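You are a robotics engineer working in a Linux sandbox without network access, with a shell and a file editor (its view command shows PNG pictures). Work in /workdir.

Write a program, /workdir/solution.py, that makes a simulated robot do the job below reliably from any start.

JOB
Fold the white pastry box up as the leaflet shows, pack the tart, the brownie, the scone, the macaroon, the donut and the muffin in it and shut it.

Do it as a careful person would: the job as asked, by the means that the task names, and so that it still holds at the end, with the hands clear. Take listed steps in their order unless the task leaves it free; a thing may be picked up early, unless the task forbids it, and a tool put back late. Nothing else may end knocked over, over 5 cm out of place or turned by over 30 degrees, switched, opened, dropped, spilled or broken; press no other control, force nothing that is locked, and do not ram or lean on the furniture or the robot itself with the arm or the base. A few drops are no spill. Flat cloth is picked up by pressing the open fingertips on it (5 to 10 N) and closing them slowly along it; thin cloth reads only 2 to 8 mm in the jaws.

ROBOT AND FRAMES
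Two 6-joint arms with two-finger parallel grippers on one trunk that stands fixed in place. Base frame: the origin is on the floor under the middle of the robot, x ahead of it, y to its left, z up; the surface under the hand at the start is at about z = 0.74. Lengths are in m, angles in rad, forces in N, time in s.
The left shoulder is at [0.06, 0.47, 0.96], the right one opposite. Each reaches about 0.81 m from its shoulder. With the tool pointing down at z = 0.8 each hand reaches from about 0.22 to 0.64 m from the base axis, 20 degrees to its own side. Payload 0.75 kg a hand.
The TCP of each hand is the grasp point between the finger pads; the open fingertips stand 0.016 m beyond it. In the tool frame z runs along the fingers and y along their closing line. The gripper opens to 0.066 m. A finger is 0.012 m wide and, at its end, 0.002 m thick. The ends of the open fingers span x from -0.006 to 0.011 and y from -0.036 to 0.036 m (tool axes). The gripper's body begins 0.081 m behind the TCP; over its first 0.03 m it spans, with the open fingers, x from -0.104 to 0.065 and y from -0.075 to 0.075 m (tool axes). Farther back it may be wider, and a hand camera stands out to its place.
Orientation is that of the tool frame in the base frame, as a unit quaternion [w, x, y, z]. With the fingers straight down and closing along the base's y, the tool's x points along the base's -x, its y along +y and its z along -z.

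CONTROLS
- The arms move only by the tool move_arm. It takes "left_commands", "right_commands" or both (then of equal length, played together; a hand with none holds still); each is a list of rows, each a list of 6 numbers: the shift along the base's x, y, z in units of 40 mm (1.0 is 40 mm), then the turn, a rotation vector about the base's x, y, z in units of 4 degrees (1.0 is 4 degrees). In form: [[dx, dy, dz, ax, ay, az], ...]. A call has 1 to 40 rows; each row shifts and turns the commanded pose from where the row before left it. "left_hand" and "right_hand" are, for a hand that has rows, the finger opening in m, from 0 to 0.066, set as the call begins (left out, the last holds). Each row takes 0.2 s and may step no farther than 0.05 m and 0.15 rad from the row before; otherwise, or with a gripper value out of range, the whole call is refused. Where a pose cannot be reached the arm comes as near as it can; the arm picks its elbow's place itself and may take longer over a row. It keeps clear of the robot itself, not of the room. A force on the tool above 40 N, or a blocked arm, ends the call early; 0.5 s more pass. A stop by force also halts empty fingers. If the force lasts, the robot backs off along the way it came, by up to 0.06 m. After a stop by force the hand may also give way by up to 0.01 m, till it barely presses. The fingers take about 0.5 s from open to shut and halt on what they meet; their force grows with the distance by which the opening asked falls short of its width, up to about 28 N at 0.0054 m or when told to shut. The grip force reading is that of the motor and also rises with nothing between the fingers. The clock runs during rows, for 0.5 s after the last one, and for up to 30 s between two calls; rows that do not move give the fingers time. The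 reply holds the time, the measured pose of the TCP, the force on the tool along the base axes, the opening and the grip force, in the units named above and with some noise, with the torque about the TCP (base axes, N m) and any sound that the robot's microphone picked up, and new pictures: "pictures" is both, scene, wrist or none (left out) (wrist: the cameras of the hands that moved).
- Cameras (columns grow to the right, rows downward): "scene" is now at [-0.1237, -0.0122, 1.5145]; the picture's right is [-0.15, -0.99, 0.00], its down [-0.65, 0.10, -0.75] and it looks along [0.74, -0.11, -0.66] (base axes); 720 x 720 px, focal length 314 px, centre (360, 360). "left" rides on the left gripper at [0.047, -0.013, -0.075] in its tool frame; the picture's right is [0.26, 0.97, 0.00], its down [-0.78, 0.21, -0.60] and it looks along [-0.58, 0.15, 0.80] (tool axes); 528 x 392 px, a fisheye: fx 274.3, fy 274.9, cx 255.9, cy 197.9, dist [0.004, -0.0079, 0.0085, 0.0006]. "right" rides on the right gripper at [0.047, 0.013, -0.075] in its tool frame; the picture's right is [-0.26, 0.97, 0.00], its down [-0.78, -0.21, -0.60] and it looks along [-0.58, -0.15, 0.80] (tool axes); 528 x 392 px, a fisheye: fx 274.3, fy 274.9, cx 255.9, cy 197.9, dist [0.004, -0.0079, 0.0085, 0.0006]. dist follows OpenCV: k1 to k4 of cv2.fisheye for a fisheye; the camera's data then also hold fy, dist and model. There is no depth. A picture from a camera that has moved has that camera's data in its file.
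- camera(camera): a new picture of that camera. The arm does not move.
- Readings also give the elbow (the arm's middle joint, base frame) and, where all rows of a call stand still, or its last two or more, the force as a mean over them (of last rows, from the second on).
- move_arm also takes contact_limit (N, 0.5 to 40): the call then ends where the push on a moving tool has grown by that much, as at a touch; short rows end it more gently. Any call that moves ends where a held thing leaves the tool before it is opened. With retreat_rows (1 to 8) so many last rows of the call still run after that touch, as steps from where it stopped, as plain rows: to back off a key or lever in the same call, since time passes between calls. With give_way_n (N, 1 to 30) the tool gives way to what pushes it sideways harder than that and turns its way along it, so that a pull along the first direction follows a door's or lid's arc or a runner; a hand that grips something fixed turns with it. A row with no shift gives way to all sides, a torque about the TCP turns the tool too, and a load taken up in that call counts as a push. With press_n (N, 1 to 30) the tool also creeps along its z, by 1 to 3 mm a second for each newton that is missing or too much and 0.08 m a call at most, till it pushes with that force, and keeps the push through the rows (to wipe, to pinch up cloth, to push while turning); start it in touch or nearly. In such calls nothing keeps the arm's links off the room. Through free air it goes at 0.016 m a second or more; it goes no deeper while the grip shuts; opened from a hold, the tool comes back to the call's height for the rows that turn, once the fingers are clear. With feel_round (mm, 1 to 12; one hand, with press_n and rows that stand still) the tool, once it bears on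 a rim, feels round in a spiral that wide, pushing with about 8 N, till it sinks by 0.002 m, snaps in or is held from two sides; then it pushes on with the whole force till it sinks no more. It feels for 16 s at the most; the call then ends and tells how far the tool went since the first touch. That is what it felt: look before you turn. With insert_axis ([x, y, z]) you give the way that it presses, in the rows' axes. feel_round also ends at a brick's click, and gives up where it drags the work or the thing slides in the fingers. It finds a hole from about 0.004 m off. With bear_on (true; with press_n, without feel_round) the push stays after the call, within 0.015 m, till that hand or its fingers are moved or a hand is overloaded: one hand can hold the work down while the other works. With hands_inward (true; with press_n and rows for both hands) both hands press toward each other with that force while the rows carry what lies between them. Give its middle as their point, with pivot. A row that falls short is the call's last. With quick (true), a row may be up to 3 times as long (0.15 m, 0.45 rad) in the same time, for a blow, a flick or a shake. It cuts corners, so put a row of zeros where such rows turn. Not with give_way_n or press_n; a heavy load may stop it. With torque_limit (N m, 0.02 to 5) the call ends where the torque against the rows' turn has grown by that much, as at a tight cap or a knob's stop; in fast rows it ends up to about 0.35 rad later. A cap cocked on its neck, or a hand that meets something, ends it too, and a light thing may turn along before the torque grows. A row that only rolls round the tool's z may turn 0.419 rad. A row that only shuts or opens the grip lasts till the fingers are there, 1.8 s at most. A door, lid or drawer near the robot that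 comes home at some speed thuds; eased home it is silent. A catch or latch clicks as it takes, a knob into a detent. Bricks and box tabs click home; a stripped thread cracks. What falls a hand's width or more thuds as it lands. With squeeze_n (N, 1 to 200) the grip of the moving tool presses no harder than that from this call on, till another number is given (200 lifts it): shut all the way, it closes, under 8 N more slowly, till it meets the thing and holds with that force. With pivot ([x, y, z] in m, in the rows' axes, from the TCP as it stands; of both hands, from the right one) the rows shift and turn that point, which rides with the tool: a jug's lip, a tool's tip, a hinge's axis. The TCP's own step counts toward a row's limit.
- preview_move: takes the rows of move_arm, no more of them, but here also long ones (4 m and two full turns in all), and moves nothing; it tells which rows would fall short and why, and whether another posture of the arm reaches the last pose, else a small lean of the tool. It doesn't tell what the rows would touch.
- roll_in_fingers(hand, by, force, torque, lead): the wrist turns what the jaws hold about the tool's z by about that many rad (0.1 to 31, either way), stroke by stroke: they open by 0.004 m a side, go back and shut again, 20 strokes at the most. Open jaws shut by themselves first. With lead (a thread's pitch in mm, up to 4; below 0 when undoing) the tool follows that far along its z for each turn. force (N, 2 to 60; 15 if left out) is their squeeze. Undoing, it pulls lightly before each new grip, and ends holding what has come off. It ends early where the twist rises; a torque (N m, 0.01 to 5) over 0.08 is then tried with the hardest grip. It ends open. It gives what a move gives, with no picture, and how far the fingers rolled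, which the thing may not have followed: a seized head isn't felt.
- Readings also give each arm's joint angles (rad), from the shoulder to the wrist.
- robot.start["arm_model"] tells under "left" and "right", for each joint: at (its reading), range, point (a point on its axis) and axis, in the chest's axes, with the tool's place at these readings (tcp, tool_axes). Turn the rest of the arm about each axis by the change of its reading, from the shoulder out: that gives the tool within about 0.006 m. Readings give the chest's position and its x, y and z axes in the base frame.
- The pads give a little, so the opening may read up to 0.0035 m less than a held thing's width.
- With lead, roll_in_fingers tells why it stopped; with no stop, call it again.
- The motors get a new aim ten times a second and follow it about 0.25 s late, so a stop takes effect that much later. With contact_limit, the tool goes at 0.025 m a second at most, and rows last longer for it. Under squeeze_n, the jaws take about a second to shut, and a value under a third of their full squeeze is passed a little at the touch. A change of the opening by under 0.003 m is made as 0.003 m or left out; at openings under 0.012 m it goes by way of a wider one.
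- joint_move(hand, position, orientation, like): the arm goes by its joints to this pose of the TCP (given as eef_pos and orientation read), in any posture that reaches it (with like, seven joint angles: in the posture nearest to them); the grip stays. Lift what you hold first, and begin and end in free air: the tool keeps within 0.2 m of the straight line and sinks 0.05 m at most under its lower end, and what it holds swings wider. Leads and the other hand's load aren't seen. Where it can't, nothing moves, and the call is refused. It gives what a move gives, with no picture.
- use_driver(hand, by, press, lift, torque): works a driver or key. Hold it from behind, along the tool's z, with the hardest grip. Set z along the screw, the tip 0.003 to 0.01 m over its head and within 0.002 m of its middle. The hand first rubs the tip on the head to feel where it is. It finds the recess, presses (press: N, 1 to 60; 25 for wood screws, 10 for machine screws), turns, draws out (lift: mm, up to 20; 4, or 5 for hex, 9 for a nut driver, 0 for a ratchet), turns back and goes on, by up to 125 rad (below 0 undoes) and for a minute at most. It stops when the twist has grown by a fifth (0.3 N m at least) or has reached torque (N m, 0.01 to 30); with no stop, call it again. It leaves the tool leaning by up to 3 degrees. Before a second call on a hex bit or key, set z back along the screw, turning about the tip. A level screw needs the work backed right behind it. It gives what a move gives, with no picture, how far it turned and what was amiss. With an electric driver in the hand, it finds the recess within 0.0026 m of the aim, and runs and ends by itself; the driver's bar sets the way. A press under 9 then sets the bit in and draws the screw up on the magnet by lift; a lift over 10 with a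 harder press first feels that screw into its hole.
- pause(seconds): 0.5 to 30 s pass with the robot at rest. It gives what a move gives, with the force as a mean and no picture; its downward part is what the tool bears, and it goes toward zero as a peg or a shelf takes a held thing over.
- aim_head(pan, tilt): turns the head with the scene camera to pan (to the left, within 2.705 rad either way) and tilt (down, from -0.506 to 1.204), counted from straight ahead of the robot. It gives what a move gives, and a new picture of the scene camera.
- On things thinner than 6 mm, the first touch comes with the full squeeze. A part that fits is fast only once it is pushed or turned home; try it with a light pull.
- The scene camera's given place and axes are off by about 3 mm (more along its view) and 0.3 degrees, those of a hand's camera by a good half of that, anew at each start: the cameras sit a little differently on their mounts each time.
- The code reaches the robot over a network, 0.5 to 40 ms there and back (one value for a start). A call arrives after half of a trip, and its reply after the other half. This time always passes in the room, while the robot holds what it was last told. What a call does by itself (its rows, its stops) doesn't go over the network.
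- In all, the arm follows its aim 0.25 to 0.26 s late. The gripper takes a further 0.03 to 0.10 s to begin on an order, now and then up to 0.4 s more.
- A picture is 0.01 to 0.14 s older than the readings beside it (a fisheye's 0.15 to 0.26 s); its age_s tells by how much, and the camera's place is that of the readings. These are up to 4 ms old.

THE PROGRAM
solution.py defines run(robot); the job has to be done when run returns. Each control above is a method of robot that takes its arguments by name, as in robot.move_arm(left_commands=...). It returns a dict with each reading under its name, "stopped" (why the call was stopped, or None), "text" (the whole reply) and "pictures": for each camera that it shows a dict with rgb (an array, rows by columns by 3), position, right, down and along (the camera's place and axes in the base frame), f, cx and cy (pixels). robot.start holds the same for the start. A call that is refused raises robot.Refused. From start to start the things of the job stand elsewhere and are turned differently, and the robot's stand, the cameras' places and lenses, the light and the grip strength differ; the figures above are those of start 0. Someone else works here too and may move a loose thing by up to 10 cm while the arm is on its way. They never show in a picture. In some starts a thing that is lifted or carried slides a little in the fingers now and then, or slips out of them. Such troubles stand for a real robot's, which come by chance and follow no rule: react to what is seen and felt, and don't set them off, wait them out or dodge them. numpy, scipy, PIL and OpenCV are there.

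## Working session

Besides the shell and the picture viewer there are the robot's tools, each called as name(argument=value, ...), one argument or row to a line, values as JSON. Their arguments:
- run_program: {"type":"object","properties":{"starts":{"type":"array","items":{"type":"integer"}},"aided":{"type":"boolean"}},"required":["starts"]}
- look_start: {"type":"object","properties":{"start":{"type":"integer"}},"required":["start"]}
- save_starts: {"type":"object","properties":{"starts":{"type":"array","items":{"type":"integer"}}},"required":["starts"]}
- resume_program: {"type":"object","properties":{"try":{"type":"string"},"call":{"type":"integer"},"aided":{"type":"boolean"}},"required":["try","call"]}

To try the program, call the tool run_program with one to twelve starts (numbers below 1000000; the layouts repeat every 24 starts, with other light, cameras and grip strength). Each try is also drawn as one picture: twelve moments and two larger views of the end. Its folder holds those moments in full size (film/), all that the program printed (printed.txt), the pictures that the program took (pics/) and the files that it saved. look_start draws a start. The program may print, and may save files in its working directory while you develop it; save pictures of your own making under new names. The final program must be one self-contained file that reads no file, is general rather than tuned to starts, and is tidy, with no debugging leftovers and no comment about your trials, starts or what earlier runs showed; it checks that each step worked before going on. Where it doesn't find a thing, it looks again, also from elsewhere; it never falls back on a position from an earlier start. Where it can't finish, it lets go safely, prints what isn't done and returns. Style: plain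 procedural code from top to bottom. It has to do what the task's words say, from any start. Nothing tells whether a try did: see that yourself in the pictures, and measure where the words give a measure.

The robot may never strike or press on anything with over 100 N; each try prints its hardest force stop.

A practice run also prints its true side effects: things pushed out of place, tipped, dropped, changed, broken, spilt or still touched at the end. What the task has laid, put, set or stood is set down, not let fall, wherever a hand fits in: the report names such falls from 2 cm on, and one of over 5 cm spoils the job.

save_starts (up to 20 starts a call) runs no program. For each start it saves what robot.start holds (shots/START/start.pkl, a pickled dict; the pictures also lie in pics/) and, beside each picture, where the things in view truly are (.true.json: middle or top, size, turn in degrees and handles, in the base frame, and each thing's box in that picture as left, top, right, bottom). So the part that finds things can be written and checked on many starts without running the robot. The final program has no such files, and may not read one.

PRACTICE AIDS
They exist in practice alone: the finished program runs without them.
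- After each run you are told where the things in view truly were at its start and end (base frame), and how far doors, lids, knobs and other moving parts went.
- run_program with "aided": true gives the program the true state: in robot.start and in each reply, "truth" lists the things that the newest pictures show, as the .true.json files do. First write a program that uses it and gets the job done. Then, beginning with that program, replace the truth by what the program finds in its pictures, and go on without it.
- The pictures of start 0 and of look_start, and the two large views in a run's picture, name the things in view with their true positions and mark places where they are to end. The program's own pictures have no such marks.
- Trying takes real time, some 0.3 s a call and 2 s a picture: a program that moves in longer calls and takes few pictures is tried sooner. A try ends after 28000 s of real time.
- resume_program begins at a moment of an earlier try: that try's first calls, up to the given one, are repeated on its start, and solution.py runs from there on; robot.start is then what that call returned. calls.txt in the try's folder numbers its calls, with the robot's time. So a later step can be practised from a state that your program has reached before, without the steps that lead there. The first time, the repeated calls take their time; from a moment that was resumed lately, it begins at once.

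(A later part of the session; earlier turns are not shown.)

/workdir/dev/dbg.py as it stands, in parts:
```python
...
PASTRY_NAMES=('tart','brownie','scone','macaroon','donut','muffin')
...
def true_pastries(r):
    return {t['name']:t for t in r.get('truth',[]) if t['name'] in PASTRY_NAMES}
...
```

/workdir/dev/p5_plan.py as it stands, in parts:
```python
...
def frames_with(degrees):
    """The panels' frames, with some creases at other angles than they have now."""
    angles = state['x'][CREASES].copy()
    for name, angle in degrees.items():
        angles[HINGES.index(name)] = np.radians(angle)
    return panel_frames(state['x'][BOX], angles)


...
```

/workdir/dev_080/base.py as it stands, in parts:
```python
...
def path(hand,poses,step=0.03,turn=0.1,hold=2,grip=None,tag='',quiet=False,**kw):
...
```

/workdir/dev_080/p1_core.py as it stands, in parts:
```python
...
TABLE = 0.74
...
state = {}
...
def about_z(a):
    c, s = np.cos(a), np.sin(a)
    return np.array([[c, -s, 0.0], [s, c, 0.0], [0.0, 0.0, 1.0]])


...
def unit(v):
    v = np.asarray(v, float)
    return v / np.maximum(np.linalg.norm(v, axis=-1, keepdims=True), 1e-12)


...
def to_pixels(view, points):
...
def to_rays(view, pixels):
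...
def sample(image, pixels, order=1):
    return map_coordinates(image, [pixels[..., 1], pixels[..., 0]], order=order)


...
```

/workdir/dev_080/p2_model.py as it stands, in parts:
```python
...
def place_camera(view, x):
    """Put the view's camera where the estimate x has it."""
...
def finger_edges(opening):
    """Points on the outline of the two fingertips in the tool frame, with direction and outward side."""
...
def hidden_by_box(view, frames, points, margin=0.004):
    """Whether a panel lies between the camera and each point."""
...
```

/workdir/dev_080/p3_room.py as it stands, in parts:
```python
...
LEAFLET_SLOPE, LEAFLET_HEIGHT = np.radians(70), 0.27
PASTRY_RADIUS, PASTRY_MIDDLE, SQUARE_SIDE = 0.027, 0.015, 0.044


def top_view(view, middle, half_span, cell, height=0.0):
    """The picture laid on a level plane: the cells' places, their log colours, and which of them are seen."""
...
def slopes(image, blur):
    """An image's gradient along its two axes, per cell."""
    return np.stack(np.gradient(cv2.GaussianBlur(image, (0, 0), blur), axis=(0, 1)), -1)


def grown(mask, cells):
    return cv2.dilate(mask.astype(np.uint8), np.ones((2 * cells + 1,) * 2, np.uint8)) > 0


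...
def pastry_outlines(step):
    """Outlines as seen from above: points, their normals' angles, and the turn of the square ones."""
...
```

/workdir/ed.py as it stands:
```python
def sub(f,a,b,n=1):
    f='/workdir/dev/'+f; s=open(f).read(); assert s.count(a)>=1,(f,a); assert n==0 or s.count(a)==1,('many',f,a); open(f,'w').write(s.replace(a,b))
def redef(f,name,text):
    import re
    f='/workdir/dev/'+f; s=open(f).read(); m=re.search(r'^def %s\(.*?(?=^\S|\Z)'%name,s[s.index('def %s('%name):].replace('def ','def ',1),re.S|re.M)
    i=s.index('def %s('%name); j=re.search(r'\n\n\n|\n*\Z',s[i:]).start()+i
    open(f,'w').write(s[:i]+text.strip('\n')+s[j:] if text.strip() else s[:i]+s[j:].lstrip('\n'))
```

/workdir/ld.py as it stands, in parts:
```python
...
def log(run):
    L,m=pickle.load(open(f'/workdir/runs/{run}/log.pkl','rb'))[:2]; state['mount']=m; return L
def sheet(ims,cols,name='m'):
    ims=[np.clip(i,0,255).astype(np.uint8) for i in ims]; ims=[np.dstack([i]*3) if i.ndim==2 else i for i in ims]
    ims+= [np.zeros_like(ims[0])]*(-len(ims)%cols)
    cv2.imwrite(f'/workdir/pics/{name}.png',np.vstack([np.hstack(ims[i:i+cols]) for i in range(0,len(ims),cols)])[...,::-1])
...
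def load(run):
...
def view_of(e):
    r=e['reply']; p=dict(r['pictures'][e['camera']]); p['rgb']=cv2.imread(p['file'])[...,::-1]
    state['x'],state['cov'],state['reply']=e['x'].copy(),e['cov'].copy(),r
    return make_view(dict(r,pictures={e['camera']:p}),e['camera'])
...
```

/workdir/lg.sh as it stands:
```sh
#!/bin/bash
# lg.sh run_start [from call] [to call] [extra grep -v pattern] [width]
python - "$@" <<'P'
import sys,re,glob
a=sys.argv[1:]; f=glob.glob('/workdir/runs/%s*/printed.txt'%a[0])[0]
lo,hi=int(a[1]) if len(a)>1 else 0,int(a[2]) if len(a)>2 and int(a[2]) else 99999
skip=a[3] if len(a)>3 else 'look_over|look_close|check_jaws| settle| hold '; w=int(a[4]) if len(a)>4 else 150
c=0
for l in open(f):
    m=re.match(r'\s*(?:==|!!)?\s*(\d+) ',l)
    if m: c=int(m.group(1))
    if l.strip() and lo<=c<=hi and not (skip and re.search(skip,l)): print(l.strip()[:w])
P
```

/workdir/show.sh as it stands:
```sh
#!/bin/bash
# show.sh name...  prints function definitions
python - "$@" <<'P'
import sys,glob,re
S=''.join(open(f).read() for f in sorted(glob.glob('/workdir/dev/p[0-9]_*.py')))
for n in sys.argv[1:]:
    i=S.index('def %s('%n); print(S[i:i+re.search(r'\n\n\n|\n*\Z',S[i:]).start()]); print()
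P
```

```bash
cd /workdir; ./lg.sh 098_start8 20 90 'look_over|look_close' 220; ./lg.sh 098_start16 610 780 'look_over|look_close| hold | settle' 200
```

```text
20 peek cpu 4  box(293,145,31.5) err(1.4,0.0,-0.2)
== 20 t=41 choosing a side wall ()
23 see_pastries muf(615,90)e(4,-3)0.78
25 see_pastries none
27 see_pastries muf(327,325)e(-284,232)0.65sq
27 find_pastries tar(460,-107)e(4,1)0.93 bro(559,-20)e(-6,2)0.90 don(550,-197)e(-2,6)0.85 sco(346,-62)e(2,0)0.80 muf(615,90)e(4,-3)0.78 muf(327,325)e(-284,232)0.65sq
27 easier_side side+
28 peek cpu 2  box(294,146,31.5) err(1.5,-0.1,-0.1)
== 28 t=62 making room for a side wall ()
30 find_pastries tar(460,-107)e(4,1)0.93 bro(559,-20)e(-6,2)0.91 don(550,-197)e(-2,6)0.85 sco(346,-62)e(2,0)0.81 muf(616,97)e(5,4)0.58 muf(322,319)e(-289,226)0.55
31 see_pastries sco(345,-60)e(1,2)0.89
34 check_jaws right 42.2/2
35 check_jaws right 42.2/3
37 check_jaws right 42.2/3
40 see_pastries sco(460,-177)e(2,3)0.85
42 find_pastries tar(460,-107)e(4,1)0.92 bro(559,-20)e(-6,2)0.90 don(550,-197)e(-2,6)0.86 sco(460,-176)e(2,4)0.81 muf(616,97)e(5,4)0.60 muf(322,319)e(-289,226)0.56
43 see_pastries muf(327,325)e(-284,232)0.71sq
44 see_pastries muf(329,326)e(-282,233)0.77sq
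making room for a side wall: the pastry is not in the jaws
53 find_pastries tar(460,-107)e(4,1)0.93 bro(559,-20)e(-6,2)0.90 don(550,-197)e(-2,6)0.85 sco(460,-176)e(2,4)0.80 muf(616,97)e(5,4)0.62 muf(322,316)e(-289,223)0.57
54 see_pastries muf(328,324)e(-283,231)0.70sq
55 see_pastries muf(329,326)e(-282,233)0.78sq
making room for a side wall: the pastry is not in the jaws
64 find_pastries tar(460,-107)e(4,1)0.92 bro(562,-20)e(-3,2)0.91 don(550,-197)e(-2,6)0.85 sco(460,-176)e(2,4)0.80 muf(616,97)e(5,4)0.61 muf(322,316)e(-289,223)0.57
65 see_pastries muf(328,324)e(-283,231)0.73sq
66 see_pastries muf(329,326)e(-282,233)0.78sq
making room for a side wall: the pastry is not in the jaws
75 find_pastries tar(460,-107)e(4,1)0.92 bro(562,-20)e(-3,2)0.91 don(550,-197)e(-2,6)0.85 sco(460,-176)e(2,4)0.81 muf(607,94)e(-4,1)0.61 muf(322,316)e(-289,223)0.57
76 see_pastries muf(328,324)e(-283,231)0.71sq
77 see_pastries muf(330,328)e(-281,235)0.78sq
making room for a side wall: the pastry is not in the jaws
Not done: making room for a side wall, and all that follows it.
END 84 185.2
612 judge 0 [326, -215] box(394,1,-6.6) err(1.7,-4.5,-0.5) I=93 F=90 T=88 s+=90 fl=69 s-=90 L=11 be+=97
613 peek cpu 2 I=93 F=90 T=88 s+=90 fl=69 s-=90 L=11 be+=97 box(394,1,-6.6) err(1.7,-4.5,-0.5)
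== 613 t=1088 making room for packing ()
620 see_pastries don(527,-59)e(2,-4)0.76
620 find_pastries tar(349,-143)e(6,-4)0.94 muf(514,-149)e(1,-4)0.85 bro(460,-248)e(4,-7)0.82 mac(376,-275)e(-7,-1)0.82 sco(607,-251)e(4,-5)0.76 don(527,-59)e(2,-4)0.76
624 check_jaws right 5.4/33
628 carry_box right ('front', 0.0, -1, 0) [-0.8 -0.3  9.7] box(393,-5,3.3) err(1.4,-5.7,-0.2)
628 move_box [392.5   0.    3. ]
629 peek cpu 3 T=87 I=92 F=90 s+=90 s-=90 fl=69 be+=97 be-=97 box(393,-5,3.3) err(1.4,-5.7,-0.2)
== 629 t=1124 packing the pastries ()
630 see_pastries none
633 see_pastries none
636 see_pastries none
637 see_pastries none
638 see_pastries none
639 see_pastries none
639 find_pastries tar(349,-143)e(6,-4)0.93 muf(514,-149)e(1,-4)0.86 bro(451,-248)e(-5,-7)0.84 mac(376,-275)e(-7,-1)0.81 sco(607,-251)e(4,-5)0.76
packing the pastries: the pastry is not where it was
641 see_pastries tar(345,-140)e(2,-1)0.93
644 check_jaws right 39.0/5
645 check_jaws right 39.2/5
647 check_jaws right 39.2/5
650 see_pastries tar(349,57)e(5,-1)0.92
651 peek cpu 3 be-=97 s-=90 B=31 be+=97 w-=97 T=87 s+=90 L=10 box(393,-6,3.1) err(1.2,-6.2,-0.4)
== 651 t=1181 packing the pastries ()
652 see_pastries muf(516,-147)e(3,-2)0.83
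655 check_jaws right 36.2/4
656 check_jaws right 36.2/4
658 check_jaws right 36.2/5
661 see_pastries muf(433,68)e(5,-1)0.88
662 peek cpu 1 be+=97 s+=90 B=31 be-=97 T=87 s-=90 I=92 F=90 box(393,-6,3.1) err(1.1,-6.1,-0.4)
== 662 t=1204 packing the pastries ()
663 see_pastries bro(458,-245)e(2,-4)0.92sq
666 check_jaws right 43.8/3
667 check_jaws right 39.7/4
669 check_jaws right 39.7/3
672 see_pastries bro(352,-2)e(4,-4)0.92sq
673 peek cpu 1 s-=90 T=87 be-=97 fe-=90 I=92 F=90 B=31 s+=90 box(393,-6,3.1) err(1.3,-6.0,-0.4)
== 673 t=1229 packing the pastries ()
674 see_pastries mac(382,-277)e(-1,-3)0.86
677 check_jaws right 39.8/3
678 check_jaws right 39.8/3
680 check_jaws right 39.8/4
683 see_pastries mac(433,-0)e(2,-7)0.85
684 peek cpu 1 s+=90 T=87 I=92 F=90 be+=97 s-=90 B=31 be-=97 box(393,-6,3.1) err(1.1,-6.1,-0.4)
== 684 t=1256 packing the pastries ()
685 see_pastries sco(607,-249)e(4,-3)0.82
688 check_jaws right 41.8/2
689 check_jaws right 42.2/2
691 check_jaws right 42.2/3
694 see_pastries sco(352,-62)e(3,4)0.80
695 peek cpu 1 T=87 I=92 F=90 s-=90 s+=90 be-=97 fl=69 be+=97 box(393,-6,3.1) err(1.1,-6.2,-0.4)
== 695 t=1279 packing the pastries ()
697 see_pastries tar(347,53)e(3,-5)0.94 muf(433,62)e(5,-7)0.90 mac(429,5)e(-2,-2)0.82 bro(350,2)e(2,-0)0.80sq
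699 find_pastries sco(349,-71)e(0,-5)0.89
700 see_pastries sco(353,-69)e(4,-3)0.92
703 check_jaws right 38.2/1
704 check_jaws right 39.2/4
706 check_jaws right 39.2/5
709 see_pastries sco(439,-57)e(4,-2)0.93
710 peek cpu 2 T=87 I=92 F=90 s+=90 s-=90 be+=97 B=31 be-=97 box(393,-5,3.1) err(1.2,-4.4,-0.1)
== 710 t=1316 packing the pastries ()
712 see_pastries tar(348,52)e(4,-5)0.94 muf(432,61)e(4,-6)0.90 sco(435,-58)e(0,-3)0.87 mac(428,5)e(-3,-1)0.80 bro(351,-1)e(3,-1)0.76sq
715 see_pastries none
716 see_pastries sco(224,-314)e(-211,-259)0.69sq
718 see_pastries tar(352,48)e(8,-9)0.80
719 see_pastries tar(218,304)e(-126,247)0.60sq
721 see_pastries none
722 see_pastries none
724 see_pastries none
726 see_pastries none
727 see_pastries don(533,-64)e(8,-9)0.62
728 see_pastries none
730 see_pastries tar(347,52)e(3,-5)0.94 muf(434,60)e(6,-7)0.89 sco(436,-59)e(1,-4)0.87 bro(351,-3)e(3,-3)0.81sq mac(429,4)e(-2,-2)0.80
packing the pastries: the pastry is not where it was
734 see_pastries tar(347,52)e(3,-5)0.95 muf(432,61)e(4,-6)0.90 sco(435,-58)e(0,-3)0.88 mac(428,5)e(-3,-1)0.79 bro(350,-2)e(2,-2)0.76sq sco(380,-57)e(-55,-2)0.60sq
737 see_pastries none
738 see_pastries sco(219,-311)e(-216,-256)0.61sq
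740 see_pastries tar(351,48)e(7,-9)0.83
741 see_pastries tar(220,270)e(-124,213)0.62sq
743 see_pastries none
744 see_pastries none
746 see_pastries none
748 see_pastries none
749 see_pastries none
750 see_pastries none
751 see_pastries none
753 see_pastries none
754 see_pastries none
755 peek cpu 23 w+=100 fl=69 L=10 be+=97 B=31 w-=97 s+=90 box(392,-7,2.8) err(0.7,-6.3,-0.4)
== 755 t=1469 shutting the lid ()
779 judge 0 [476, 297, 104, -116] box(394,-5,2.8) err(1.9,-4.1,-0.5) B=89 T=87 be+=97 F=90 I=92 fl=87 L=93 w-=97 w+=100 s-=90 s+=90
780 peek cpu 4 B=89 T=87 be+=97 F=90 I=92 fl=87 L=93 w-=97 w+=100 s-=90 s+=90 box(394,-5,2.8) err(1.9,-4.1,-0.5)
The box is folded, packed and shut.
END 782 1559.6
```

```bash
cd /workdir; cat dev/p3_room.py | sed -n '/^def match_pastries/,$p'; cat ld.py; ls runs/098_start16/pics | grep -E "^(630|620|727|716|719|734|718)" ; ls runs/098_start8/pics | grep -E "^0?(27|44|25|23)"; ls runs/*/log.pkl | tail -30; cat t_past.py | head -40
```

```text
def match_pastries(view, middle, half_span, cell, contrast):
    """How well a pastry's outline fits round each place of a level window, and the turn of a square one (else nan)."""
    pad = int(0.06 / cell)
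    places, colours, seen = top_view(view, middle, np.add(half_span, pad * cell), cell, PASTRY_MIDDLE)
    gradient, edges = slopes(colours, 0.8), []
    for angle in np.radians(np.arange(0, 180, 10.0)):
        across, along = (np.linalg.norm(gradient @ way, axis=-1) for way in about_z(angle)[:2, :2].T.astype(np.float32))
        strength = np.maximum(across - along, 0) * seen
        edges.append(strength / (strength + contrast))
    away = np.subtract(middle[:2], view['pos'][:2]) / (view['pos'][2] - TABLE - PASTRY_MIDDLE)
    rows, columns = np.subtract(seen.shape, 2 * pad)
    best, turned = np.zeros((rows, columns), np.float32), np.full((rows, columns), np.nan)
    for points, normals, angle in pastry_outlines(cell):
        side = np.sign(np.cos(normals) * away[0] + np.sin(normals) * away[1])[:, None]
        for tall in (0.008, 0.016, 0.024) if angle is None else (0.021,):
            cells = np.clip(np.round((points + side * away * tall / 2) / cell).astype(int), -pad, pad) + pad
            met = [edges[k][i:i + rows, j:j + columns] for (i, j), k in zip(cells, np.round(np.degrees(normals) / 10).astype(int) % 18)]
            score = sum(np.sqrt(one * opposite) for one, opposite in zip(met[:18], met[18:])) / 18
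            turned[score > best] = np.nan if angle is None else angle
            best = np.maximum(best, score)
    return places[pad:-pad, pad:-pad], best, turned


def behind_leaflet(view, places):
    """Whether the leaflet hides places from the camera."""
    shares = np.linspace(0, min(1.0, LEAFLET_HEIGHT / (view['pos'][2] - TABLE)), 12)
    return np.any([gap_to_leaflet(places + share * (view['pos'] - places)) < 0.02 for share in shares], 0)


def spot_pastries(view, count):
    """The likeliest places of pastries on the table, the best first."""
    places, score, turned = match_pastries(view, (0.49, -0.08), (0.27, 0.42), 0.003, 0.03)
    frames = panel_frames(state['x'][BOX], state['x'][CREASES])
    hidden = hidden_by_box(view, frames, places.reshape(-1, 3), 0.0).reshape(score.shape)
    score[np.isfinite(turned)] -= 0.12
    score[(within_table(places) < 0) | behind_leaflet(view, places) | grown(hidden, 5)] = 0
    found = []
    for _ in range(count):
        best = np.unravel_index(score.argmax(), score.shape)
        found.append({'at': places[best].copy(), 'turn': turned[best], 'score': score[best]})
        score[np.linalg.norm(places - places[best], axis=-1) < 0.042] = 0
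    return found
import pickle,numpy as np,cv2,json,sys,glob
for f in sorted(glob.glob('/workdir/dev/p[0-9]_*.py')): exec(open(f).read())
np.set_printoptions(linewidth=200, precision=1, suppress=True)
def log(run):
    L,m=pickle.load(open(f'/workdir/runs/{run}/log.pkl','rb'))[:2]; state['mount']=m; return L
def sheet(ims,cols,name='m'):
    ims=[np.clip(i,0,255).astype(np.uint8) for i in ims]; ims=[np.dstack([i]*3) if i.ndim==2 else i for i in ims]
    ims+= [np.zeros_like(ims[0])]*(-len(ims)%cols)
    cv2.imwrite(f'/workdir/pics/{name}.png',np.vstack([np.hstack(ims[i:i+cols]) for i in range(0,len(ims),cols)])[...,::-1])
def plot(extra=(),size=440):
    k=size/0.95
    px=lambda p:(int((0.62-p[1])*k*0.85),int((0.85-p[0])*k*0.85+20))
    X,Y=np.meshgrid(np.arange(int(size*0.72)),np.arange(size),indexing='ij')
    P=np.dstack([0.85-(X-20)/k/0.85,0.62-Y/k/0.85,0*X+TABLE+0.001])
    im=np.where((within_table(P)>0)[...,None],[200,170,120],[60,60,60]).astype(np.uint8)
    im[gap_to_leaflet(P)<0.002]=(120,160,230)
    for pts,c in extra:
        for p in pts: cv2.circle(im,px(p),1,c,-1)
    for p in card_points(): cv2.circle(im,px(p),1,(255,255,255),-1)
    for p in state['loose']: cv2.circle(im,px(p['at']),int(0.025*k*0.85),(200,40,40),-1)
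    for h in HANDS:
        for r in (0.56,0.68): cv2.circle(im,px(SHOULDER[h]),int(r*k*0.85),(0,120,0),1)
    return im

def load(run):
    d=glob.glob(f'/workdir/runs/{run}*')[0] if '/' not in run else run
    L,m=pickle.load(open(d+'/log.pkl','rb'))[:2]; state['mount']=m
    files={c:sorted(glob.glob(d+f'/pics/*_{c}.png'),key=lambda f:int(f.split('/')[-1].split('_')[0])) for c in ('scene','left','right')}
    for c in files:
        mine=[e for e in L if c in e[2]['pictures']]
        for e,f in zip(mine[::-1],files[c][::-1]): e[2]['pictures'][c]['file']=f
    last={}
    out=[]
    for call,tag,r,x,cov in L:
        last.update({k:v for k,v in r.items() if k not in('pictures','truth')})
        for c in r['pictures']: out.append({'call':call,'tag':tag,'camera':c,'reply':dict(last,pictures=r['pictures'],truth=r.get('truth',[])),'x':x,'cov':cov})
    return out
def view_of(e):
    r=e['reply']; p=dict(r['pictures'][e['camera']]); p['rgb']=cv2.imread(p['file'])[...,::-1]
    state['x'],state['cov'],state['reply']=e['x'].copy(),e['cov'].copy(),r
    return make_view(dict(r,pictures={e['camera']:p}),e['camera'])
_src=open('/workdir/dev/dbg.py').read()
exec(_src[_src.index('TRUE_NAMES='):_src.index('class Spy')])
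def load_st(run,call):
    d=glob.glob(f'/workdir/runs/{run}*')[0]
    c=max(int(f.split('_')[-1][:-4]) for f in glob.glob(d+'/state_*.pkl') if int(f.split('_')[-1][:-4])<=call)
    state.update(pickle.load(open(d+f'/state_{c}.pkl','rb'))); state.setdefault('springy',{})
718_scene.json
718_scene.png
023_scene.json
023_scene.png
027_left.json
027_left.png
runs/080_start3/log.pkl
runs/081_start0/log.pkl
runs/081_start1/log.pkl
runs/081_start3/log.pkl
runs/081_start5/log.pkl
runs/082_start0/log.pkl
runs/082_start1/log.pkl
runs/082_start3/log.pkl
runs/082_start5/log.pkl
runs/084_start0/log.pkl
runs/085_start0/log.pkl
runs/086_start0/log.pkl
runs/087_start0/log.pkl
runs/088_start0/log.pkl
runs/089_start0/log.pkl
runs/090_start0/log.pkl
runs/091_start1/log.pkl
runs/091_start16/log.pkl
runs/091_start22/log.pkl
runs/091_start7/log.pkl
runs/092_start7/log.pkl
runs/093_start7/log.pkl
runs/094_start7/log.pkl
runs/095_start7/log.pkl
runs/096_start1/log.pkl
runs/097_start16/log.pkl
runs/098_start1/log.pkl
runs/098_start16/log.pkl
runs/098_start7/log.pkl
runs/098_start8/log.pkl
exec(open('/workdir/t_room.py').read().split("if __name__")[0])
for n,s,r,T in cases():
    if len(sys.argv)>1 and n[0]!='v': continue
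    start_estimate(); state['x'][BOX]=TP[s]; v=make_view(r,'scene'); a,b=find_room(v); f=state['leaflet']
    ang=lambda n:np.degrees(np.arctan2(n[1],n[0]))
    t0=time.time(); F=spot_pastries(v,9); T=[t for t in T if 'box' not in t['name'] and 'leaf' not in t['name']]
    out=[]
    for p in F:
        d=[np.linalg.norm(p['at'][:2]-t['centre'][:2]) for t in T]; k=np.argmin(d)
        out.append((T[k]['name'][:2] if d[k]<0.02 else 'X')+'%.0f'%(100*p['score'])+('s' if np.isfinite(p['turn']) else ''))
    print(n,'%.0f %.3f L%.2f/%.2f'%(ang(a[0]),a[1],a[2],b[2]),len(T),' '.join(out))
print(time.time()-t0)
```

```bash
cd /workdir; cat > /tmp/v.py <<'E'
exec(open('/workdir/ld.py').read())
A=load('098_start16'); B=load('098_start8')
ims=[]
for L,calls in ((A,(630,620,716,719,734)),(B,(44,))):
    for c in calls:
        e=[e for e in L if e['call']==c and e['camera']!='scene'][0]; ims.append(view_of(e)['rgb'])
sheet(ims,3)
E
python /tmp/v.py
```

```text
(no output)
```

View /workdir/pics/m.png

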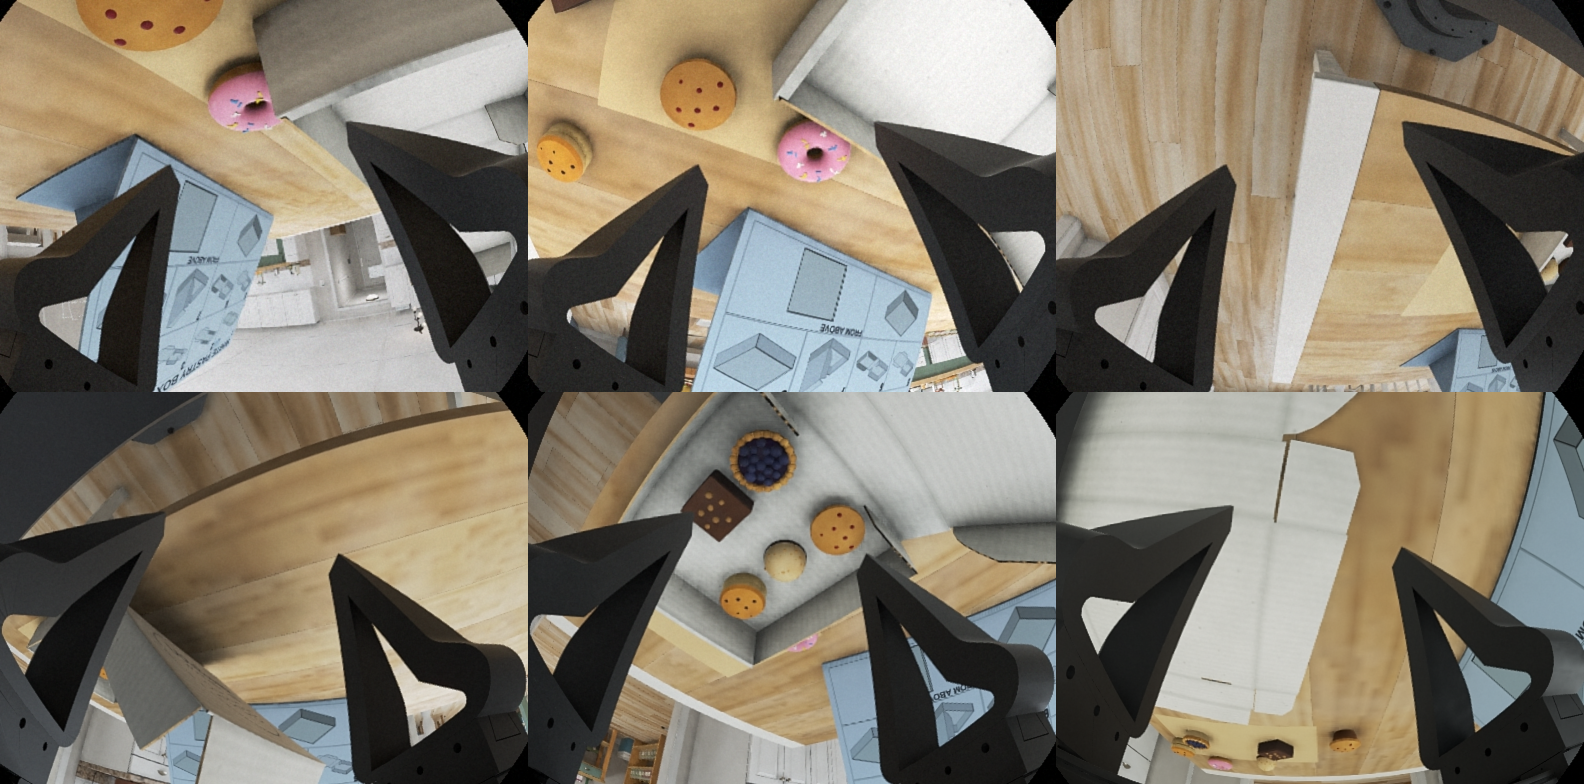

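```bash
cd /workdir; ls shots | tr '\n' ' '; cat > /tmp/v.py <<'E'
exec(open('/workdir/ld.py').read())
import os
runs=[d for d in sorted(glob.glob('/workdir/runs/*')) if os.path.exists(d+'/log.pkl') and int(d.split('/')[-1][:3])>=75]
crops={}
for d in runs:
    try: L=load(d)
    except Exception as ex: print(d,ex); continue
    s=int(d.split('start')[1])
    for e in L:
        if e['camera']=='scene' or 'file' not in e['reply']['pictures'][e['camera']]: continue
        T=true_pastries(e['reply'])
        if not T or len(e['x'])!=len(L[-1]['x']): continue
        p=e['reply']['pictures'][e['camera']]
        for n,t in T.items():
            c=np.array(t['centre']); d_=c-p['position']; cos=unit(d_)@p['along']
            q=np.linalg.norm(d_)+ (1-cos)+0.3*(1+unit(d_)[2])
            if cos>0.7 and (s,n) not in crops or (s,n) in crops and q<crops[s,n][0] and cos>0.7: crops[s,n]=(q,e,c,d)
S=sorted({s for s,_ in crops}); print(S)
ims=[]
for n in PASTRY_NAMES:
    for s in S:
        if (s,n) not in crops: ims.append(np.zeros((110,110,3))); continue
        q,e,c,d=crops[s,n]; state['mount']=pickle.load(open(d+'/log.pkl','rb'))[1]; v=view_of(e)
        try: place_camera(v,state['x'])
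        except Exception: pass
        pl,col,seen=top_view(v,c,(0.055,0.055),0.001,PASTRY_MIDDLE); ims.append((np.exp(col)-12)[:110,:110][::-1,::-1])
sheet(ims,len(S))
E
python /tmp/v.py
```

```text
0 1 10 11 12 13 14 15 16 17 18 19 2 20 21 22 23 24 25 26 27 28 3 30 31 32 33 34 35 36 37 38 39 4 40 41 42 43 47 5 6 7 8 9 [0, 1, 2, 3, 5, 7, 8, 14, 16, 17, 20, 22, 23]
```

View /workdir/pics/m.png

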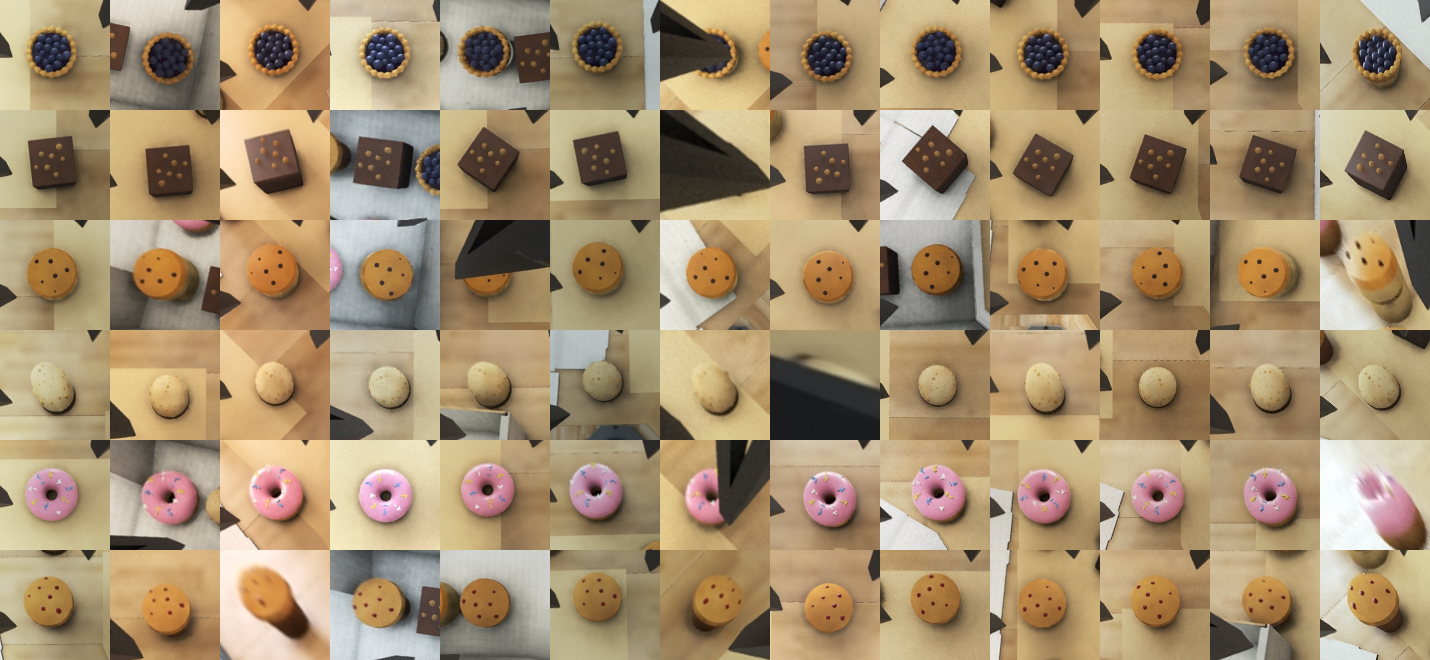

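```bash
cd /workdir; ./show.sh find_mount hidden_by_box hidden_by_arms place_camera frames_with arm_balls standing_card packed_pastries pastry_balls; grep -n "^def \|^[A-Z_, ]* = " dev/p2_model.py | cut -c1-150
```

```text
def find_mount(view):
    """The hand camera's pose in the tool frame, from where it sees its own open fingertips."""
    hand = view['camera']
    tcp, tool = forward(hand, view['joints'][hand])
    nominal = tool.T @ (view['given'][0] - tcp)
    local = dict(view, pos=nominal, axes=view['given'][1] @ tool)
    grey = cv2.GaussianBlur(np.sqrt(view['rgb'].mean(2)), (0, 0), 0.7)
    points, along, outward = finger_edges(view['opening'][hand])
    shift = np.zeros(3)
    for reach in (14, 9, 5, 3, 2):
        local['pos'] = nominal + shift
        pixels, normals = picture_normals(local, points, along, outward)
        offsets = np.arange(-reach, reach + 0.1, 0.5)
        line = pixels[:, None] + offsets[:, None] * normals[:, None]
        offset, height, good = peak(sample(grey, line + normals[:, None]) - sample(grey, line - normals[:, None]), offsets)
        good &= height > 1
        seen = pixels + offset[:, None] * normals

        def misfit(s):
            local['pos'] = nominal + s
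            return np.r_[((to_pixels(local, points) - seen) * normals).sum(1)[good], s / 0.004]

        shift = least_squares(misfit, shift, loss='cauchy', f_scale=max(0.5, reach / 5), x_scale=0.001).x
    return nominal + shift, local['axes']

def hidden_by_box(view, frames, points, margin=0.004):
    """Whether a panel lies between the camera and each point."""
    hidden = np.zeros(len(points), bool)
    back = view['pos'] - points
    length = np.linalg.norm(back, axis=1)
    for name, (rotation, shift) in frames.items():
        start, way = (points - shift) @ rotation, back @ rotation
        t = -start[:, 2] / np.where(np.abs(way[:, 2]) < 1e-9, 1e-9, way[:, 2])
        hidden |= (t * length > margin) & (t < 1) & inside_outline(PANELS[name][3], start[:, :2] + t[:, None] * way[:, :2])
    return hidden

6:SIDE_X, EAR_Y, END_Y, WALL = 0.101, 0.102, 0.1045, 0.052
7:LID_X, LID_START, LID_END = 0.0975, 0.1565, 0.3585
10:def rectangle(half_width, y0, y1):
14:def build_panels():
40:PANELS = build_panels()
41:HINGES = [name for name in PANELS if name != 'floor'] + ['floor']
44:def inside_outline(outline, points):
53:def build_marks(spacing=0.006):
71:MARKS = build_marks()
74:def panel_frames(box, angles):
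87:def place_marks(frames, chosen, key='at'):
101:ARM = {'left': np.arange(0, 14), 'right': np.arange(14, 28)}
102:SCENE, BOX, CHANCE = np.arange(28, 34), np.arange(34, 37), np.arange(37, 43)
103:CREASE = {name: 43 + i for i, name in enumerate(HINGES)}
104:CREASES = np.array(list(CREASE.values()))
107:def start_estimate():
115:def loosen(indices, spread):
119:def reset(indices, value, spread):
126:def joint_error(hand, q, x):
132:def true_pose(hand, q, x=None):
138:def joints_for(hand, tcp, tool, near):
144:def place_camera(view, x):
156:def finger_edges(opening):
171:def find_mount(view):
197:def prepare(view):
211:def hidden_by_box(view, frames, points, margin=0.004):
223:def backed_by_box(view, frames, points, out):
229:def measure_marks(view, x, reach):
258:def fit_view(view, reaches=(8, 5, 3, 2), first=None):
295:def accept(view):
300:def edge_field(view, blur):
309:def rough_aim(view):
327:def search_box(view, span=0.12, swing=30):
350:def find_blank(view):Traceback (most recent call last):
  File "<stdin>", line 4, in <module>
ValueError: substring not found
```

```bash
cd /workdir; ./show.sh finger_edges prepare place_camera; cat dev/p5_plan.py
```

```text
def finger_edges(opening):
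    """Points on the outline of the two fingertips in the tool frame, with direction and outward side."""
    points, along, outward = [], [], []
    for s in (1, -1):
        near, far = np.array([0.0093, s * (opening / 2 - 0.0002), 0.016]), np.array([-0.0009, s * (opening / 2 - 0.0002), 0.016])
        edges = ((near, far, (0, 0, 1), 0.25, 0.75), (near, near + [0.0046, s * 0.0181, -0.03], (1, s, 0), 0.1, 0.7),
                 (far, far + [-0.0106, s * 0.0028, -0.03], (-1, -s, 0), 0.1, 0.7))
        for a, b, side, first, last in edges:
            for t in np.linspace(first, last, 9):
                points.append(a + t * (b - a))
                along.append(unit(b - a))
                outward.append(side)
    return np.array(points), np.array(along), np.array(outward, float)

def prepare(view):
    """Filtered pictures: card against wood, plain brightness, and where no dark thing is near."""
    if 'card' not in view:
        logs = np.log(view['rgb'] + 8)
        blur = 0.6 if view['camera'] == 'scene' else 0.9
        grey = view['rgb'].mean(2)
        view['card'] = cv2.GaussianBlur(200 * (logs[..., 2] - logs[..., 0]), (0, 0), blur)
        view['grey'] = cv2.GaussianBlur(logs.mean(2), (0, 0), blur)
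        light = (cv2.GaussianBlur(grey, (0, 0), 1) > 0.4 * np.percentile(grey, 90)).astype(np.uint8)
        view['clear'] = cv2.erode(light, np.ones((3, 3) if view['camera'] == 'scene' else (7, 7)),
                                  borderType=cv2.BORDER_CONSTANT, borderValue=0)
    return view

def place_camera(view, x):
    """Put the view's camera where the estimate x has it."""
    camera = view['camera']
    if camera == 'scene':
        pos, axes = view['given'][0] + x[SCENE[:3]], view['given'][1] @ from_rotvec(x[SCENE[3:]]).T
    else:
        tcp, tool = true_pose(camera, view['joints'][camera], x)
        mount_pos, mount_axes = state['mount'][camera]
        pos, axes = tcp + tool @ mount_pos, mount_axes @ from_rotvec(x[ARM[camera]][6:9]).T @ tool.T
    view['pos'], view['axes'] = pos + x[CHANCE[:3]], axes @ from_rotvec(x[CHANCE[3:]]).T

# ---------------------------------------------------------------- reach and clearance

REST = {'left': (0.27, 0.43, 1.03), 'right': (0.27, -0.43, 1.03)}


def posture(hand, tcp, tool):
    """For many poses at once: the wrist's reach, the waist's and the shoulder's angle, and the forearm's axes as rows."""
    w = tcp - WRIST_TO_TCP * tool[..., 2] - SHOULDER[hand]
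    reach, waist = np.linalg.norm(w, axis=-1), np.arctan2(w[..., 1], w[..., 0])
    slope, crook = np.arctan2(np.hypot(w[..., 0], w[..., 1]), w[..., 2]), np.arccos(np.minimum(reach / 0.605, 1))
    c, s, up, out = np.cos(waist), np.sin(waist), np.cos(slope + crook), np.sin(slope + crook)
    axes = np.stack([up * c, up * s, -out, -s, c, 0 * s, out * c, out * s, up], -1)
    return reach, waist, slope - crook - ELBOW_BEND, axes.reshape(*reach.shape, 3, 3)


def strain(hand, tcp, tool):
    """How near poses are to the arm's limits: 0 is easy, over 1 is not to be used."""
    reach, waist, shoulder, forearm = posture(hand, tcp, tool)
    m = forearm @ tool
    roll, bend = np.arctan2(m[..., 1, 2], m[..., 0, 2]), np.arccos(np.clip(m[..., 2, 2], -1, 1))
    spin = np.arctan2(m[..., 2, 1], -m[..., 2, 0])
    terms = [(reach - 0.52) / 0.072, (0.24 - reach) / 0.08, (0.6 - bend) / 0.35, (bend - 1.75) / 0.3,
             (np.abs(roll) - 1.9) / 0.8, (np.abs(spin) - 2.2) / 0.65, (np.abs(waist) - 1.7) / 0.5, (shoulder - 0.93) / 0.2]
    return np.maximum(np.max(terms, 0), 0)


def arm_balls(hand, tcp, tool, opening):
    """Centres and radii of balls that cover the fingers (the first eight, from the tips up), the hand and the forearm."""
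    balls = [(x, s * (opening / 2 + y), z, r) for x, y, z, r in
             ((0.003, 0.003, 0.006, 0.007), (0.001, 0.007, -0.009, 0.012), (-0.001, 0.011, -0.03, 0.017),
              (-0.003, 0.016, -0.058, 0.027)) for s in (1, -1)]
    balls += [(0.0, y, -0.097, 0.025) for y in (-0.058, -0.029, 0.0, 0.029, 0.058)]
    balls += [(-0.05, 0.0, -0.115, 0.028), (-0.08, 0.0, -0.108, 0.031), (0.04, 0.0, -0.097, 0.026)]
    balls = np.array(balls + [(0.0, 0.0, z, 0.042) for z in (-0.135, -0.17, -WRIST_TO_TCP)])
    centres = tcp[..., None, :] + balls[:, :3] @ np.swapaxes(tool, -1, -2)
    forearm = centres[..., -1:, :] - np.linspace(0.06, FOREARM, 5)[:, None] * posture(hand, tcp, tool)[3][..., 2:, :]
    return np.concatenate([centres, forearm], -2), np.r_[balls[:, 3], np.full(5, 0.045)]


def stacked(poses):
    return np.array([pose[0] for pose in poses]), np.array([pose[1] for pose in poses])


def standing_arm(hand):
    return arm_balls(hand, *state['arm'][hand]['goal'], state['arm'][hand]['opening'])


def gaps_to_each(balls, things):
    """The clearance of sets of balls from each of some other balls."""
    squares = (balls[0] ** 2).sum(-1)[..., None] + (things[0] ** 2).sum(-1)[..., None, :] - 2 * balls[0] @ np.swapaxes(things[0], -1, -2)
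    return (np.sqrt(np.maximum(squares, 0)) - balls[1][:, None] - things[1]).min(-2)


def gap_between(balls, things):
    return gaps_to_each(balls, things).min(-1, initial=1.0)


def gap_to_room(balls):
    """Clearance of a hand's body from the table, and of the whole arm from the platform and the leaflet."""
    centres, radii = balls
    table = (centres[..., 6:, 2] - radii[6:] - TABLE).min(-1)
    platform = np.linalg.norm(np.maximum(centres[..., [0, 2]] - [PLATFORM_FRONT, PLATFORM_TOP], 0), axis=-1)
    return np.minimum(table, (np.minimum(platform - 0.012, gap_to_leaflet(centres) - 0.006) - radii).min(-1))


def frames_with(degrees):
    """The panels' frames, with some creases at other angles than they have now."""
    angles = state['x'][CREASES].copy()
    for name, angle in degrees.items():
        angles[HINGES.index(name)] = np.radians(angle)
    return panel_frames(state['x'][BOX], angles)


def family(name):
    """A panel and all that hang on it."""
    return [name] + [n for child in PANELS if PANELS[child][0] == name for n in family(child)]


def card_points(part='floor', degrees=()):
    """Points on the edges of a panel and of all that hang on it, and on the face of the lid."""
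    frames, edges = frames_with(dict(degrees)), np.flatnonzero(np.isin(MARKS['panel'], family(part)))[::3]
    face = np.array([(x, y, 0.0) for x in (-0.06, -0.02, 0.02, 0.06) for y in (0.2, 0.24, 0.28, 0.32)])
    return np.vstack([place_marks(frames, edges), face @ frames['lid'][0].T + frames['lid'][1]])


def standing_card():
    points = card_points()
    points = points[points[:, 2] > TABLE + 0.02]
    return points, np.zeros(len(points))


def pastry_balls(places):
    centres = np.reshape(places, (-1, 3)) * [1, 1, 0] + (TABLE + 0.006) * UP
    return centres, np.full(len(centres), PASTRY_RADIUS)


def places_of(pastries):
    return [pastry['at'] for pastry in pastries]


def loose_pastries():
    return pastry_balls(places_of(state['loose']))


def packed_pastries():
    return pastry_balls([box_point(*slot) for slot in state['packed']])


def joined(*sets):
    return np.vstack([balls[0] for balls in sets]), np.concatenate([balls[1] for balls in sets])


# ---------------------------------------------------------------- needs
# A need lists the ways in which a hand could do a step: for each option a few telling poses,
# kept in the box frame so that they can be judged for other places of the box too.

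TOO_HARD = 6


def need(hand, options, poses_of, dislike, opening=OPEN, keep_off=None):
    options = list(options)
    tcp, tool = stacked([stacked(poses_of(*option)) for option in options])
    centres, radii = arm_balls(hand, tcp, tool, opening)
    keep_off = keep_off or pastry_balls([])
    return {'hand': hand, 'options': options, 'tcp': in_box(tcp), 'tool': about_z(-state['x'][BOX[2]]) @ tool, 'opening': opening,
            'dislike': np.array([dislike(*option) for option in options]), 'keep off': (in_box(keep_off[0]), keep_off[1]),
            'crowding': (0.016 - gap_between((centres[..., :-5, :], radii[:-5]), keep_off).min(1)) / 0.016}


def need_poses(wanted, box):
    spin = about_z(box[2])
    return wanted['tcp'] @ spin.T + [box[0], box[1], TABLE], spin @ wanted['tool']


def option_balls(wanted, box, number):
    centres, radii = arm_balls(wanted['hand'], *(part[number] for part in need_poses(wanted, box)), wanted['opening'])
    return centres.reshape(-1, 3), np.tile(radii, len(centres))


def troubles(wanted, box, avoid=None):
    """For each option how near it comes to the limits (over 1 is too near), and which pastries are in its way."""
    tcp, tool = need_poses(wanted, box)
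    balls = arm_balls(wanted['hand'], tcp, tool, wanted['opening'])
    tips = balls[0][..., :2, :]
    overhang = np.where(tips[..., 2] < TABLE + 0.013, (0.022 - within_table(tips)) / 0.012, 0).max(-1)
    forearm = (balls[0][..., -5:, :] - [box[0], box[1], TABLE]) @ about_z(box[2]), balls[1][-5:]
    terms = [strain(wanted['hand'], tcp, tool), (0.025 - gap_to_room(balls)) / 0.02, overhang,
             (0.025 - gap_between(forearm, wanted['keep off'])) / 0.025]
    if avoid is not None:
        terms.append((0.05 - gap_between(balls, avoid)) / 0.035)
    trouble = np.maximum(np.max(terms, (0, 2)), wanted['crowding'])
    if 'lid' in wanted:
        lid = wanted['lid'] @ about_z(box[2]).T + [box[0], box[1], TABLE]
        trouble = np.maximum(trouble, (0.025 - gap_to_room((lid, np.zeros(lid.shape[1])))) / 0.02)
    return trouble, gaps_to_each(balls, loose_pastries()).min(1) < 0.006


def cost_of(trouble, limit):
    return np.minimum(trouble, 2.0) ** 2 + TOO_HARD * (trouble > limit)


def weigh(wanted, box, avoid=None, limit=1.0):
    """The best option's number, cost and trouble, and the pastries in its way. Where the other hand holds the box
    meanwhile, an option also bears what it costs that hand to keep clear of it."""
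    trouble, blocked = troubles(wanted, box, avoid)
    cost = cost_of(trouble, limit) + wanted['dislike']
    if 'holder' in wanted:
        alone = troubles(wanted['holder'], box)[0]
        holding = np.maximum(np.vstack([wanted['nearness'], alone]), alone)
        extra = cost_of(holding, limit) + wanted['holder']['dislike']
        cost += extra[:-1].min(1) - extra[-1].min()
        trouble = np.maximum(trouble, holding[:-1].min(1))
    best = (cost + blocked.sum(1)).argmin()
    return best, cost[best], trouble[best], blocked[best]


def choose(wanted):
    """The best option as the box lies now, or None if none will do."""
    best, _, trouble, blocked = weigh(wanted, state['x'][BOX])
    return wanted['options'][best] if trouble <= 1 and not blocked.any() else None


def best_option(wanted, boxes):
    """The cost and the option that does best at all these poses of the box."""
    trouble, blocked = (np.max(part, 0) for part in zip(*[troubles(wanted, box) for box in boxes]))
    cost = cost_of(trouble, 1.1) + wanted['dislike'] + TOO_HARD * blocked.any(1)
    return cost.min(), wanted['options'][cost.argmin()]


# ---------------------------------------------------------------- ways through free air

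def raised(pose, height):
    """The pose lifted till the lowest part of the hand is at least `height` over the table."""
    centres, radii = arm_balls('left', *pose, OPEN)
    lowest = min((centres[:19, 2] - radii[:19]).min(), (pose[0] + pose[1] @ TIP)[2])
    return pose[0] + UP * max(0.0, TABLE + height - lowest), pose[1]


def route(hand, pose, height, retreat):
    """Poses that lead up, across by the joints over all that stands in the way, and to just over the given pose.
    On the way across, the waist swings outward by `retreat`."""
    start = raised(state['arm'][hand]['goal'], height)
    first, last = inverse(hand, *start, state['arm'][hand]['q']), inverse(hand, *raised(pose, height))
    count = int((np.abs(last - first).max() + 2 * retreat) / 0.1) + 1
    outward = np.array([retreat if hand == 'left' else -retreat, 0, 0, 0, 0, 0])
    steps = [first + (last - first) * t + outward * min(1, 4 * t, 4 - 4 * t) for t in np.linspace(0, 1, count + 1)]
    tcp, tool = stacked([raised(forward(hand, q), height) for q in steps])
    lifts = np.arange(0, 0.25, 0.015)
    balls = arm_balls(hand, tcp[:, None] + lifts[:, None] * UP, np.repeat(tool[:, None], len(lifts), 1), OPEN)
    gaps = np.minimum(gap_to_room(balls), gap_between(balls, standing_card()))
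    lift = np.pad(lifts[np.minimum(gaps, 0.018).argmax(1)], 1)
    return list(zip(tcp + np.max([lift[:-2], lift[1:-1], lift[2:]], 0)[:, None] * UP, tool))


def rest_pose(hand):
    return np.array(REST[hand]), tool_axes(0.0)


def is_idle(hand):
    return not is_pressing(hand) and not state['arm'][hand]['holds']


def travel(hand, pose, height=0.07, **options):
    """Take a hand through free air to a pose, by a way that keeps clear of the other arm."""
    if not state['arm'][hand]['exact']:
        move({hand: [raised(state['arm'][hand]['goal'], height)]})
        fix_aim(hand)
    avoid, best = standing_arm(other(hand)), (-np.inf, None)
    for retreat, extra in ((0, 0), (0.2, 0), (0, 0.08), (0.4, 0), (0.4, 0.08), (0.7, 0.08)):
        poses = route(hand, pose, height + extra, retreat)
        gaps = gap_between(arm_balls(hand, *stacked(poses), OPEN), avoid)
        best = max(best, (gaps.min(), poses), key=lambda b: b[0])
        if gaps.min() >= min(0.04, gaps[0], gaps[-1]):
            break
    move({hand: best[1] + [pose]}, step=0.04, degrees=8.0, **options)


def rest(hand):
    if is_pressing(hand):
        lift_off(hand)
    if np.linalg.norm(state['arm'][hand]['goal'][0] - REST[hand]) > 0.02:
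        travel(hand, rest_pose(hand))


def make_way(hand, pose):
    """Send the other hand to its rest if it has nothing to do and stands near this pose."""
    if is_idle(other(hand)) and gap_between(arm_balls(hand, *pose, OPEN), standing_arm(other(hand))) < 0.15:
        rest(other(hand))


def lift_off(hand, height=0.03):
    tcp, tool = state['arm'][hand]['goal']
    move({hand: [(tcp + 0.004 * UP, tool)]}, step=0.002, touching=(hand,))
    move({hand: [(tcp + height * UP, tool)]})


def draw_back(hand, distance, **options):
    tcp, tool = state['arm'][hand]['goal']
    move({hand: [(tcp - distance * tool[:, 2], tool)]}, step=0.012, **options)
```

```bash
cd /workdir; cp -r dev dev_098; cat > /tmp/ed2.py <<'E'
from ed import *
redef('p3_room.py','match_pastries','''
def behind_fingers(view, places):
    """Whether the open fingers hide places from their hand's camera."""
    mask = np.zeros(view['rgb'].shape[:2], np.uint8)
    if view['camera'] != 'scene':
        local = dict(view, pos=state['mount'][view['camera']][0], axes=state['mount'][view['camera']][1])
        for edges in finger_edges(view['opening'][view['camera']], -0.05, 2.3)[0].reshape(2, 3, -1, 3):
            cv2.fillPoly(mask, [to_pixels(local, np.vstack([edges[1], edges[2, ::-1]])).astype(np.int32)], 1)
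    return sample(grown(mask, 4), to_pixels(view, places), 0)


def match_pastries(view, middle, half_span, cell, contrast):
    """How well a pastry's outline fits round each place of a level window, and the turn of a square one (else nan).
    What the fingers or the box hide counts as a middling fit; the square pastry is dark."""
    pad = int(0.06 / cell)
    places, colours, seen = top_view(view, middle, np.add(half_span, pad * cell), cell, PASTRY_MIDDLE)
    hidden = hidden_by_box(view, frames_with({}), places.reshape(-1, 3), 0.0).reshape(seen.shape) | behind_fingers(view, places)
    seen &= ~grown(hidden, 2)
    gradient, edges = slopes(colours, 0.8), []
    for angle in np.radians(np.arange(0, 180, 10.0)):
        across, along = (np.linalg.norm(gradient @ way, axis=-1) for way in about_z(angle)[:2, :2].T.astype(np.float32))
        strength = np.maximum(across - along, 0)
        edges.append(np.where(seen, strength / (strength + contrast), UNSEEN_FIT))
    grey = cv2.blur(colours.mean(-1), (int(0.026 / cell),) * 2)
    dark = (grey < np.percentile(grey, 75) - 0.6)[pad:-pad, pad:-pad]
    away = np.subtract(middle[:2], view['pos'][:2]) / (view['pos'][2] - TABLE - PASTRY_MIDDLE)
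    rows, columns = dark.shape
    best, turned = np.zeros((rows, columns), np.float32), np.full((rows, columns), np.nan)
    for points, normals, angle in pastry_outlines(cell):
        side = np.sign(np.cos(normals) * away[0] + np.sin(normals) * away[1])[:, None]
        for tall in (0.008, 0.016, 0.024) if angle is None else (0.021,):
            cells = np.clip(np.round((points + side * away * tall / 2) / cell).astype(int), -pad, pad) + pad
            met = [edges[k][i:i + rows, j:j + columns] for (i, j), k in zip(cells, np.round(np.degrees(normals) / 10).astype(int) % 18)]
            score = sum(np.sqrt(one * opposite) for one, opposite in zip(met[:18], met[18:])) / 18 * (angle is None or dark)
            turned[score > best] = np.nan if angle is None else angle
            best = np.maximum(best, score)
    return places[pad:-pad, pad:-pad], best * seen[pad:-pad, pad:-pad], turned
''')
sub('p3_room.py',"PASTRY_RADIUS, PASTRY_MIDDLE, SQUARE_SIDE = 0.027, 0.015, 0.044\n","PASTRY_RADIUS, PASTRY_MIDDLE, SQUARE_SIDE = 0.027, 0.015, 0.044\nUNSEEN_FIT = np.float32(0.4)\n")
sub('p2_model.py',"def finger_edges(opening):","def finger_edges(opening, first=0.1, last=0.7):")
sub('p2_model.py',"""(1, s, 0), 0.1, 0.7),
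                 (far, far + [-0.0106, s * 0.0028, -0.03], (-1, -s, 0), 0.1, 0.7))
        for a, b, side, first, last in edges:
            for t in np.linspace(first, last, 9):""","""(1, s, 0), first, last),
                 (far, far + [-0.0106, s * 0.0028, -0.03], (-1, -s, 0), first, last))
        for a, b, side, *span in edges:
            for t in np.linspace(*span, 9):""")
E
python /tmp/ed2.py; cat > /tmp/v.py <<'E'
exec(open('/workdir/ld.py').read())
A=load('098_start16')
ims=[]
for c in (630,719):
    e=[e for e in A if e['call']==c and e['camera']!='scene'][0]; v=view_of(e); place_camera(v,state['x'])
    px=np.dstack(np.meshgrid(np.arange(528),np.arange(392))); P=v['pos']+to_rays(v,px)*0.2
    m=behind_fingers(v,P); im=v['rgb'].copy(); im[m,1]+=60; ims.append(im)
sheet(ims,2)
E
python /tmp/v.py
```

```text
(no output)
```

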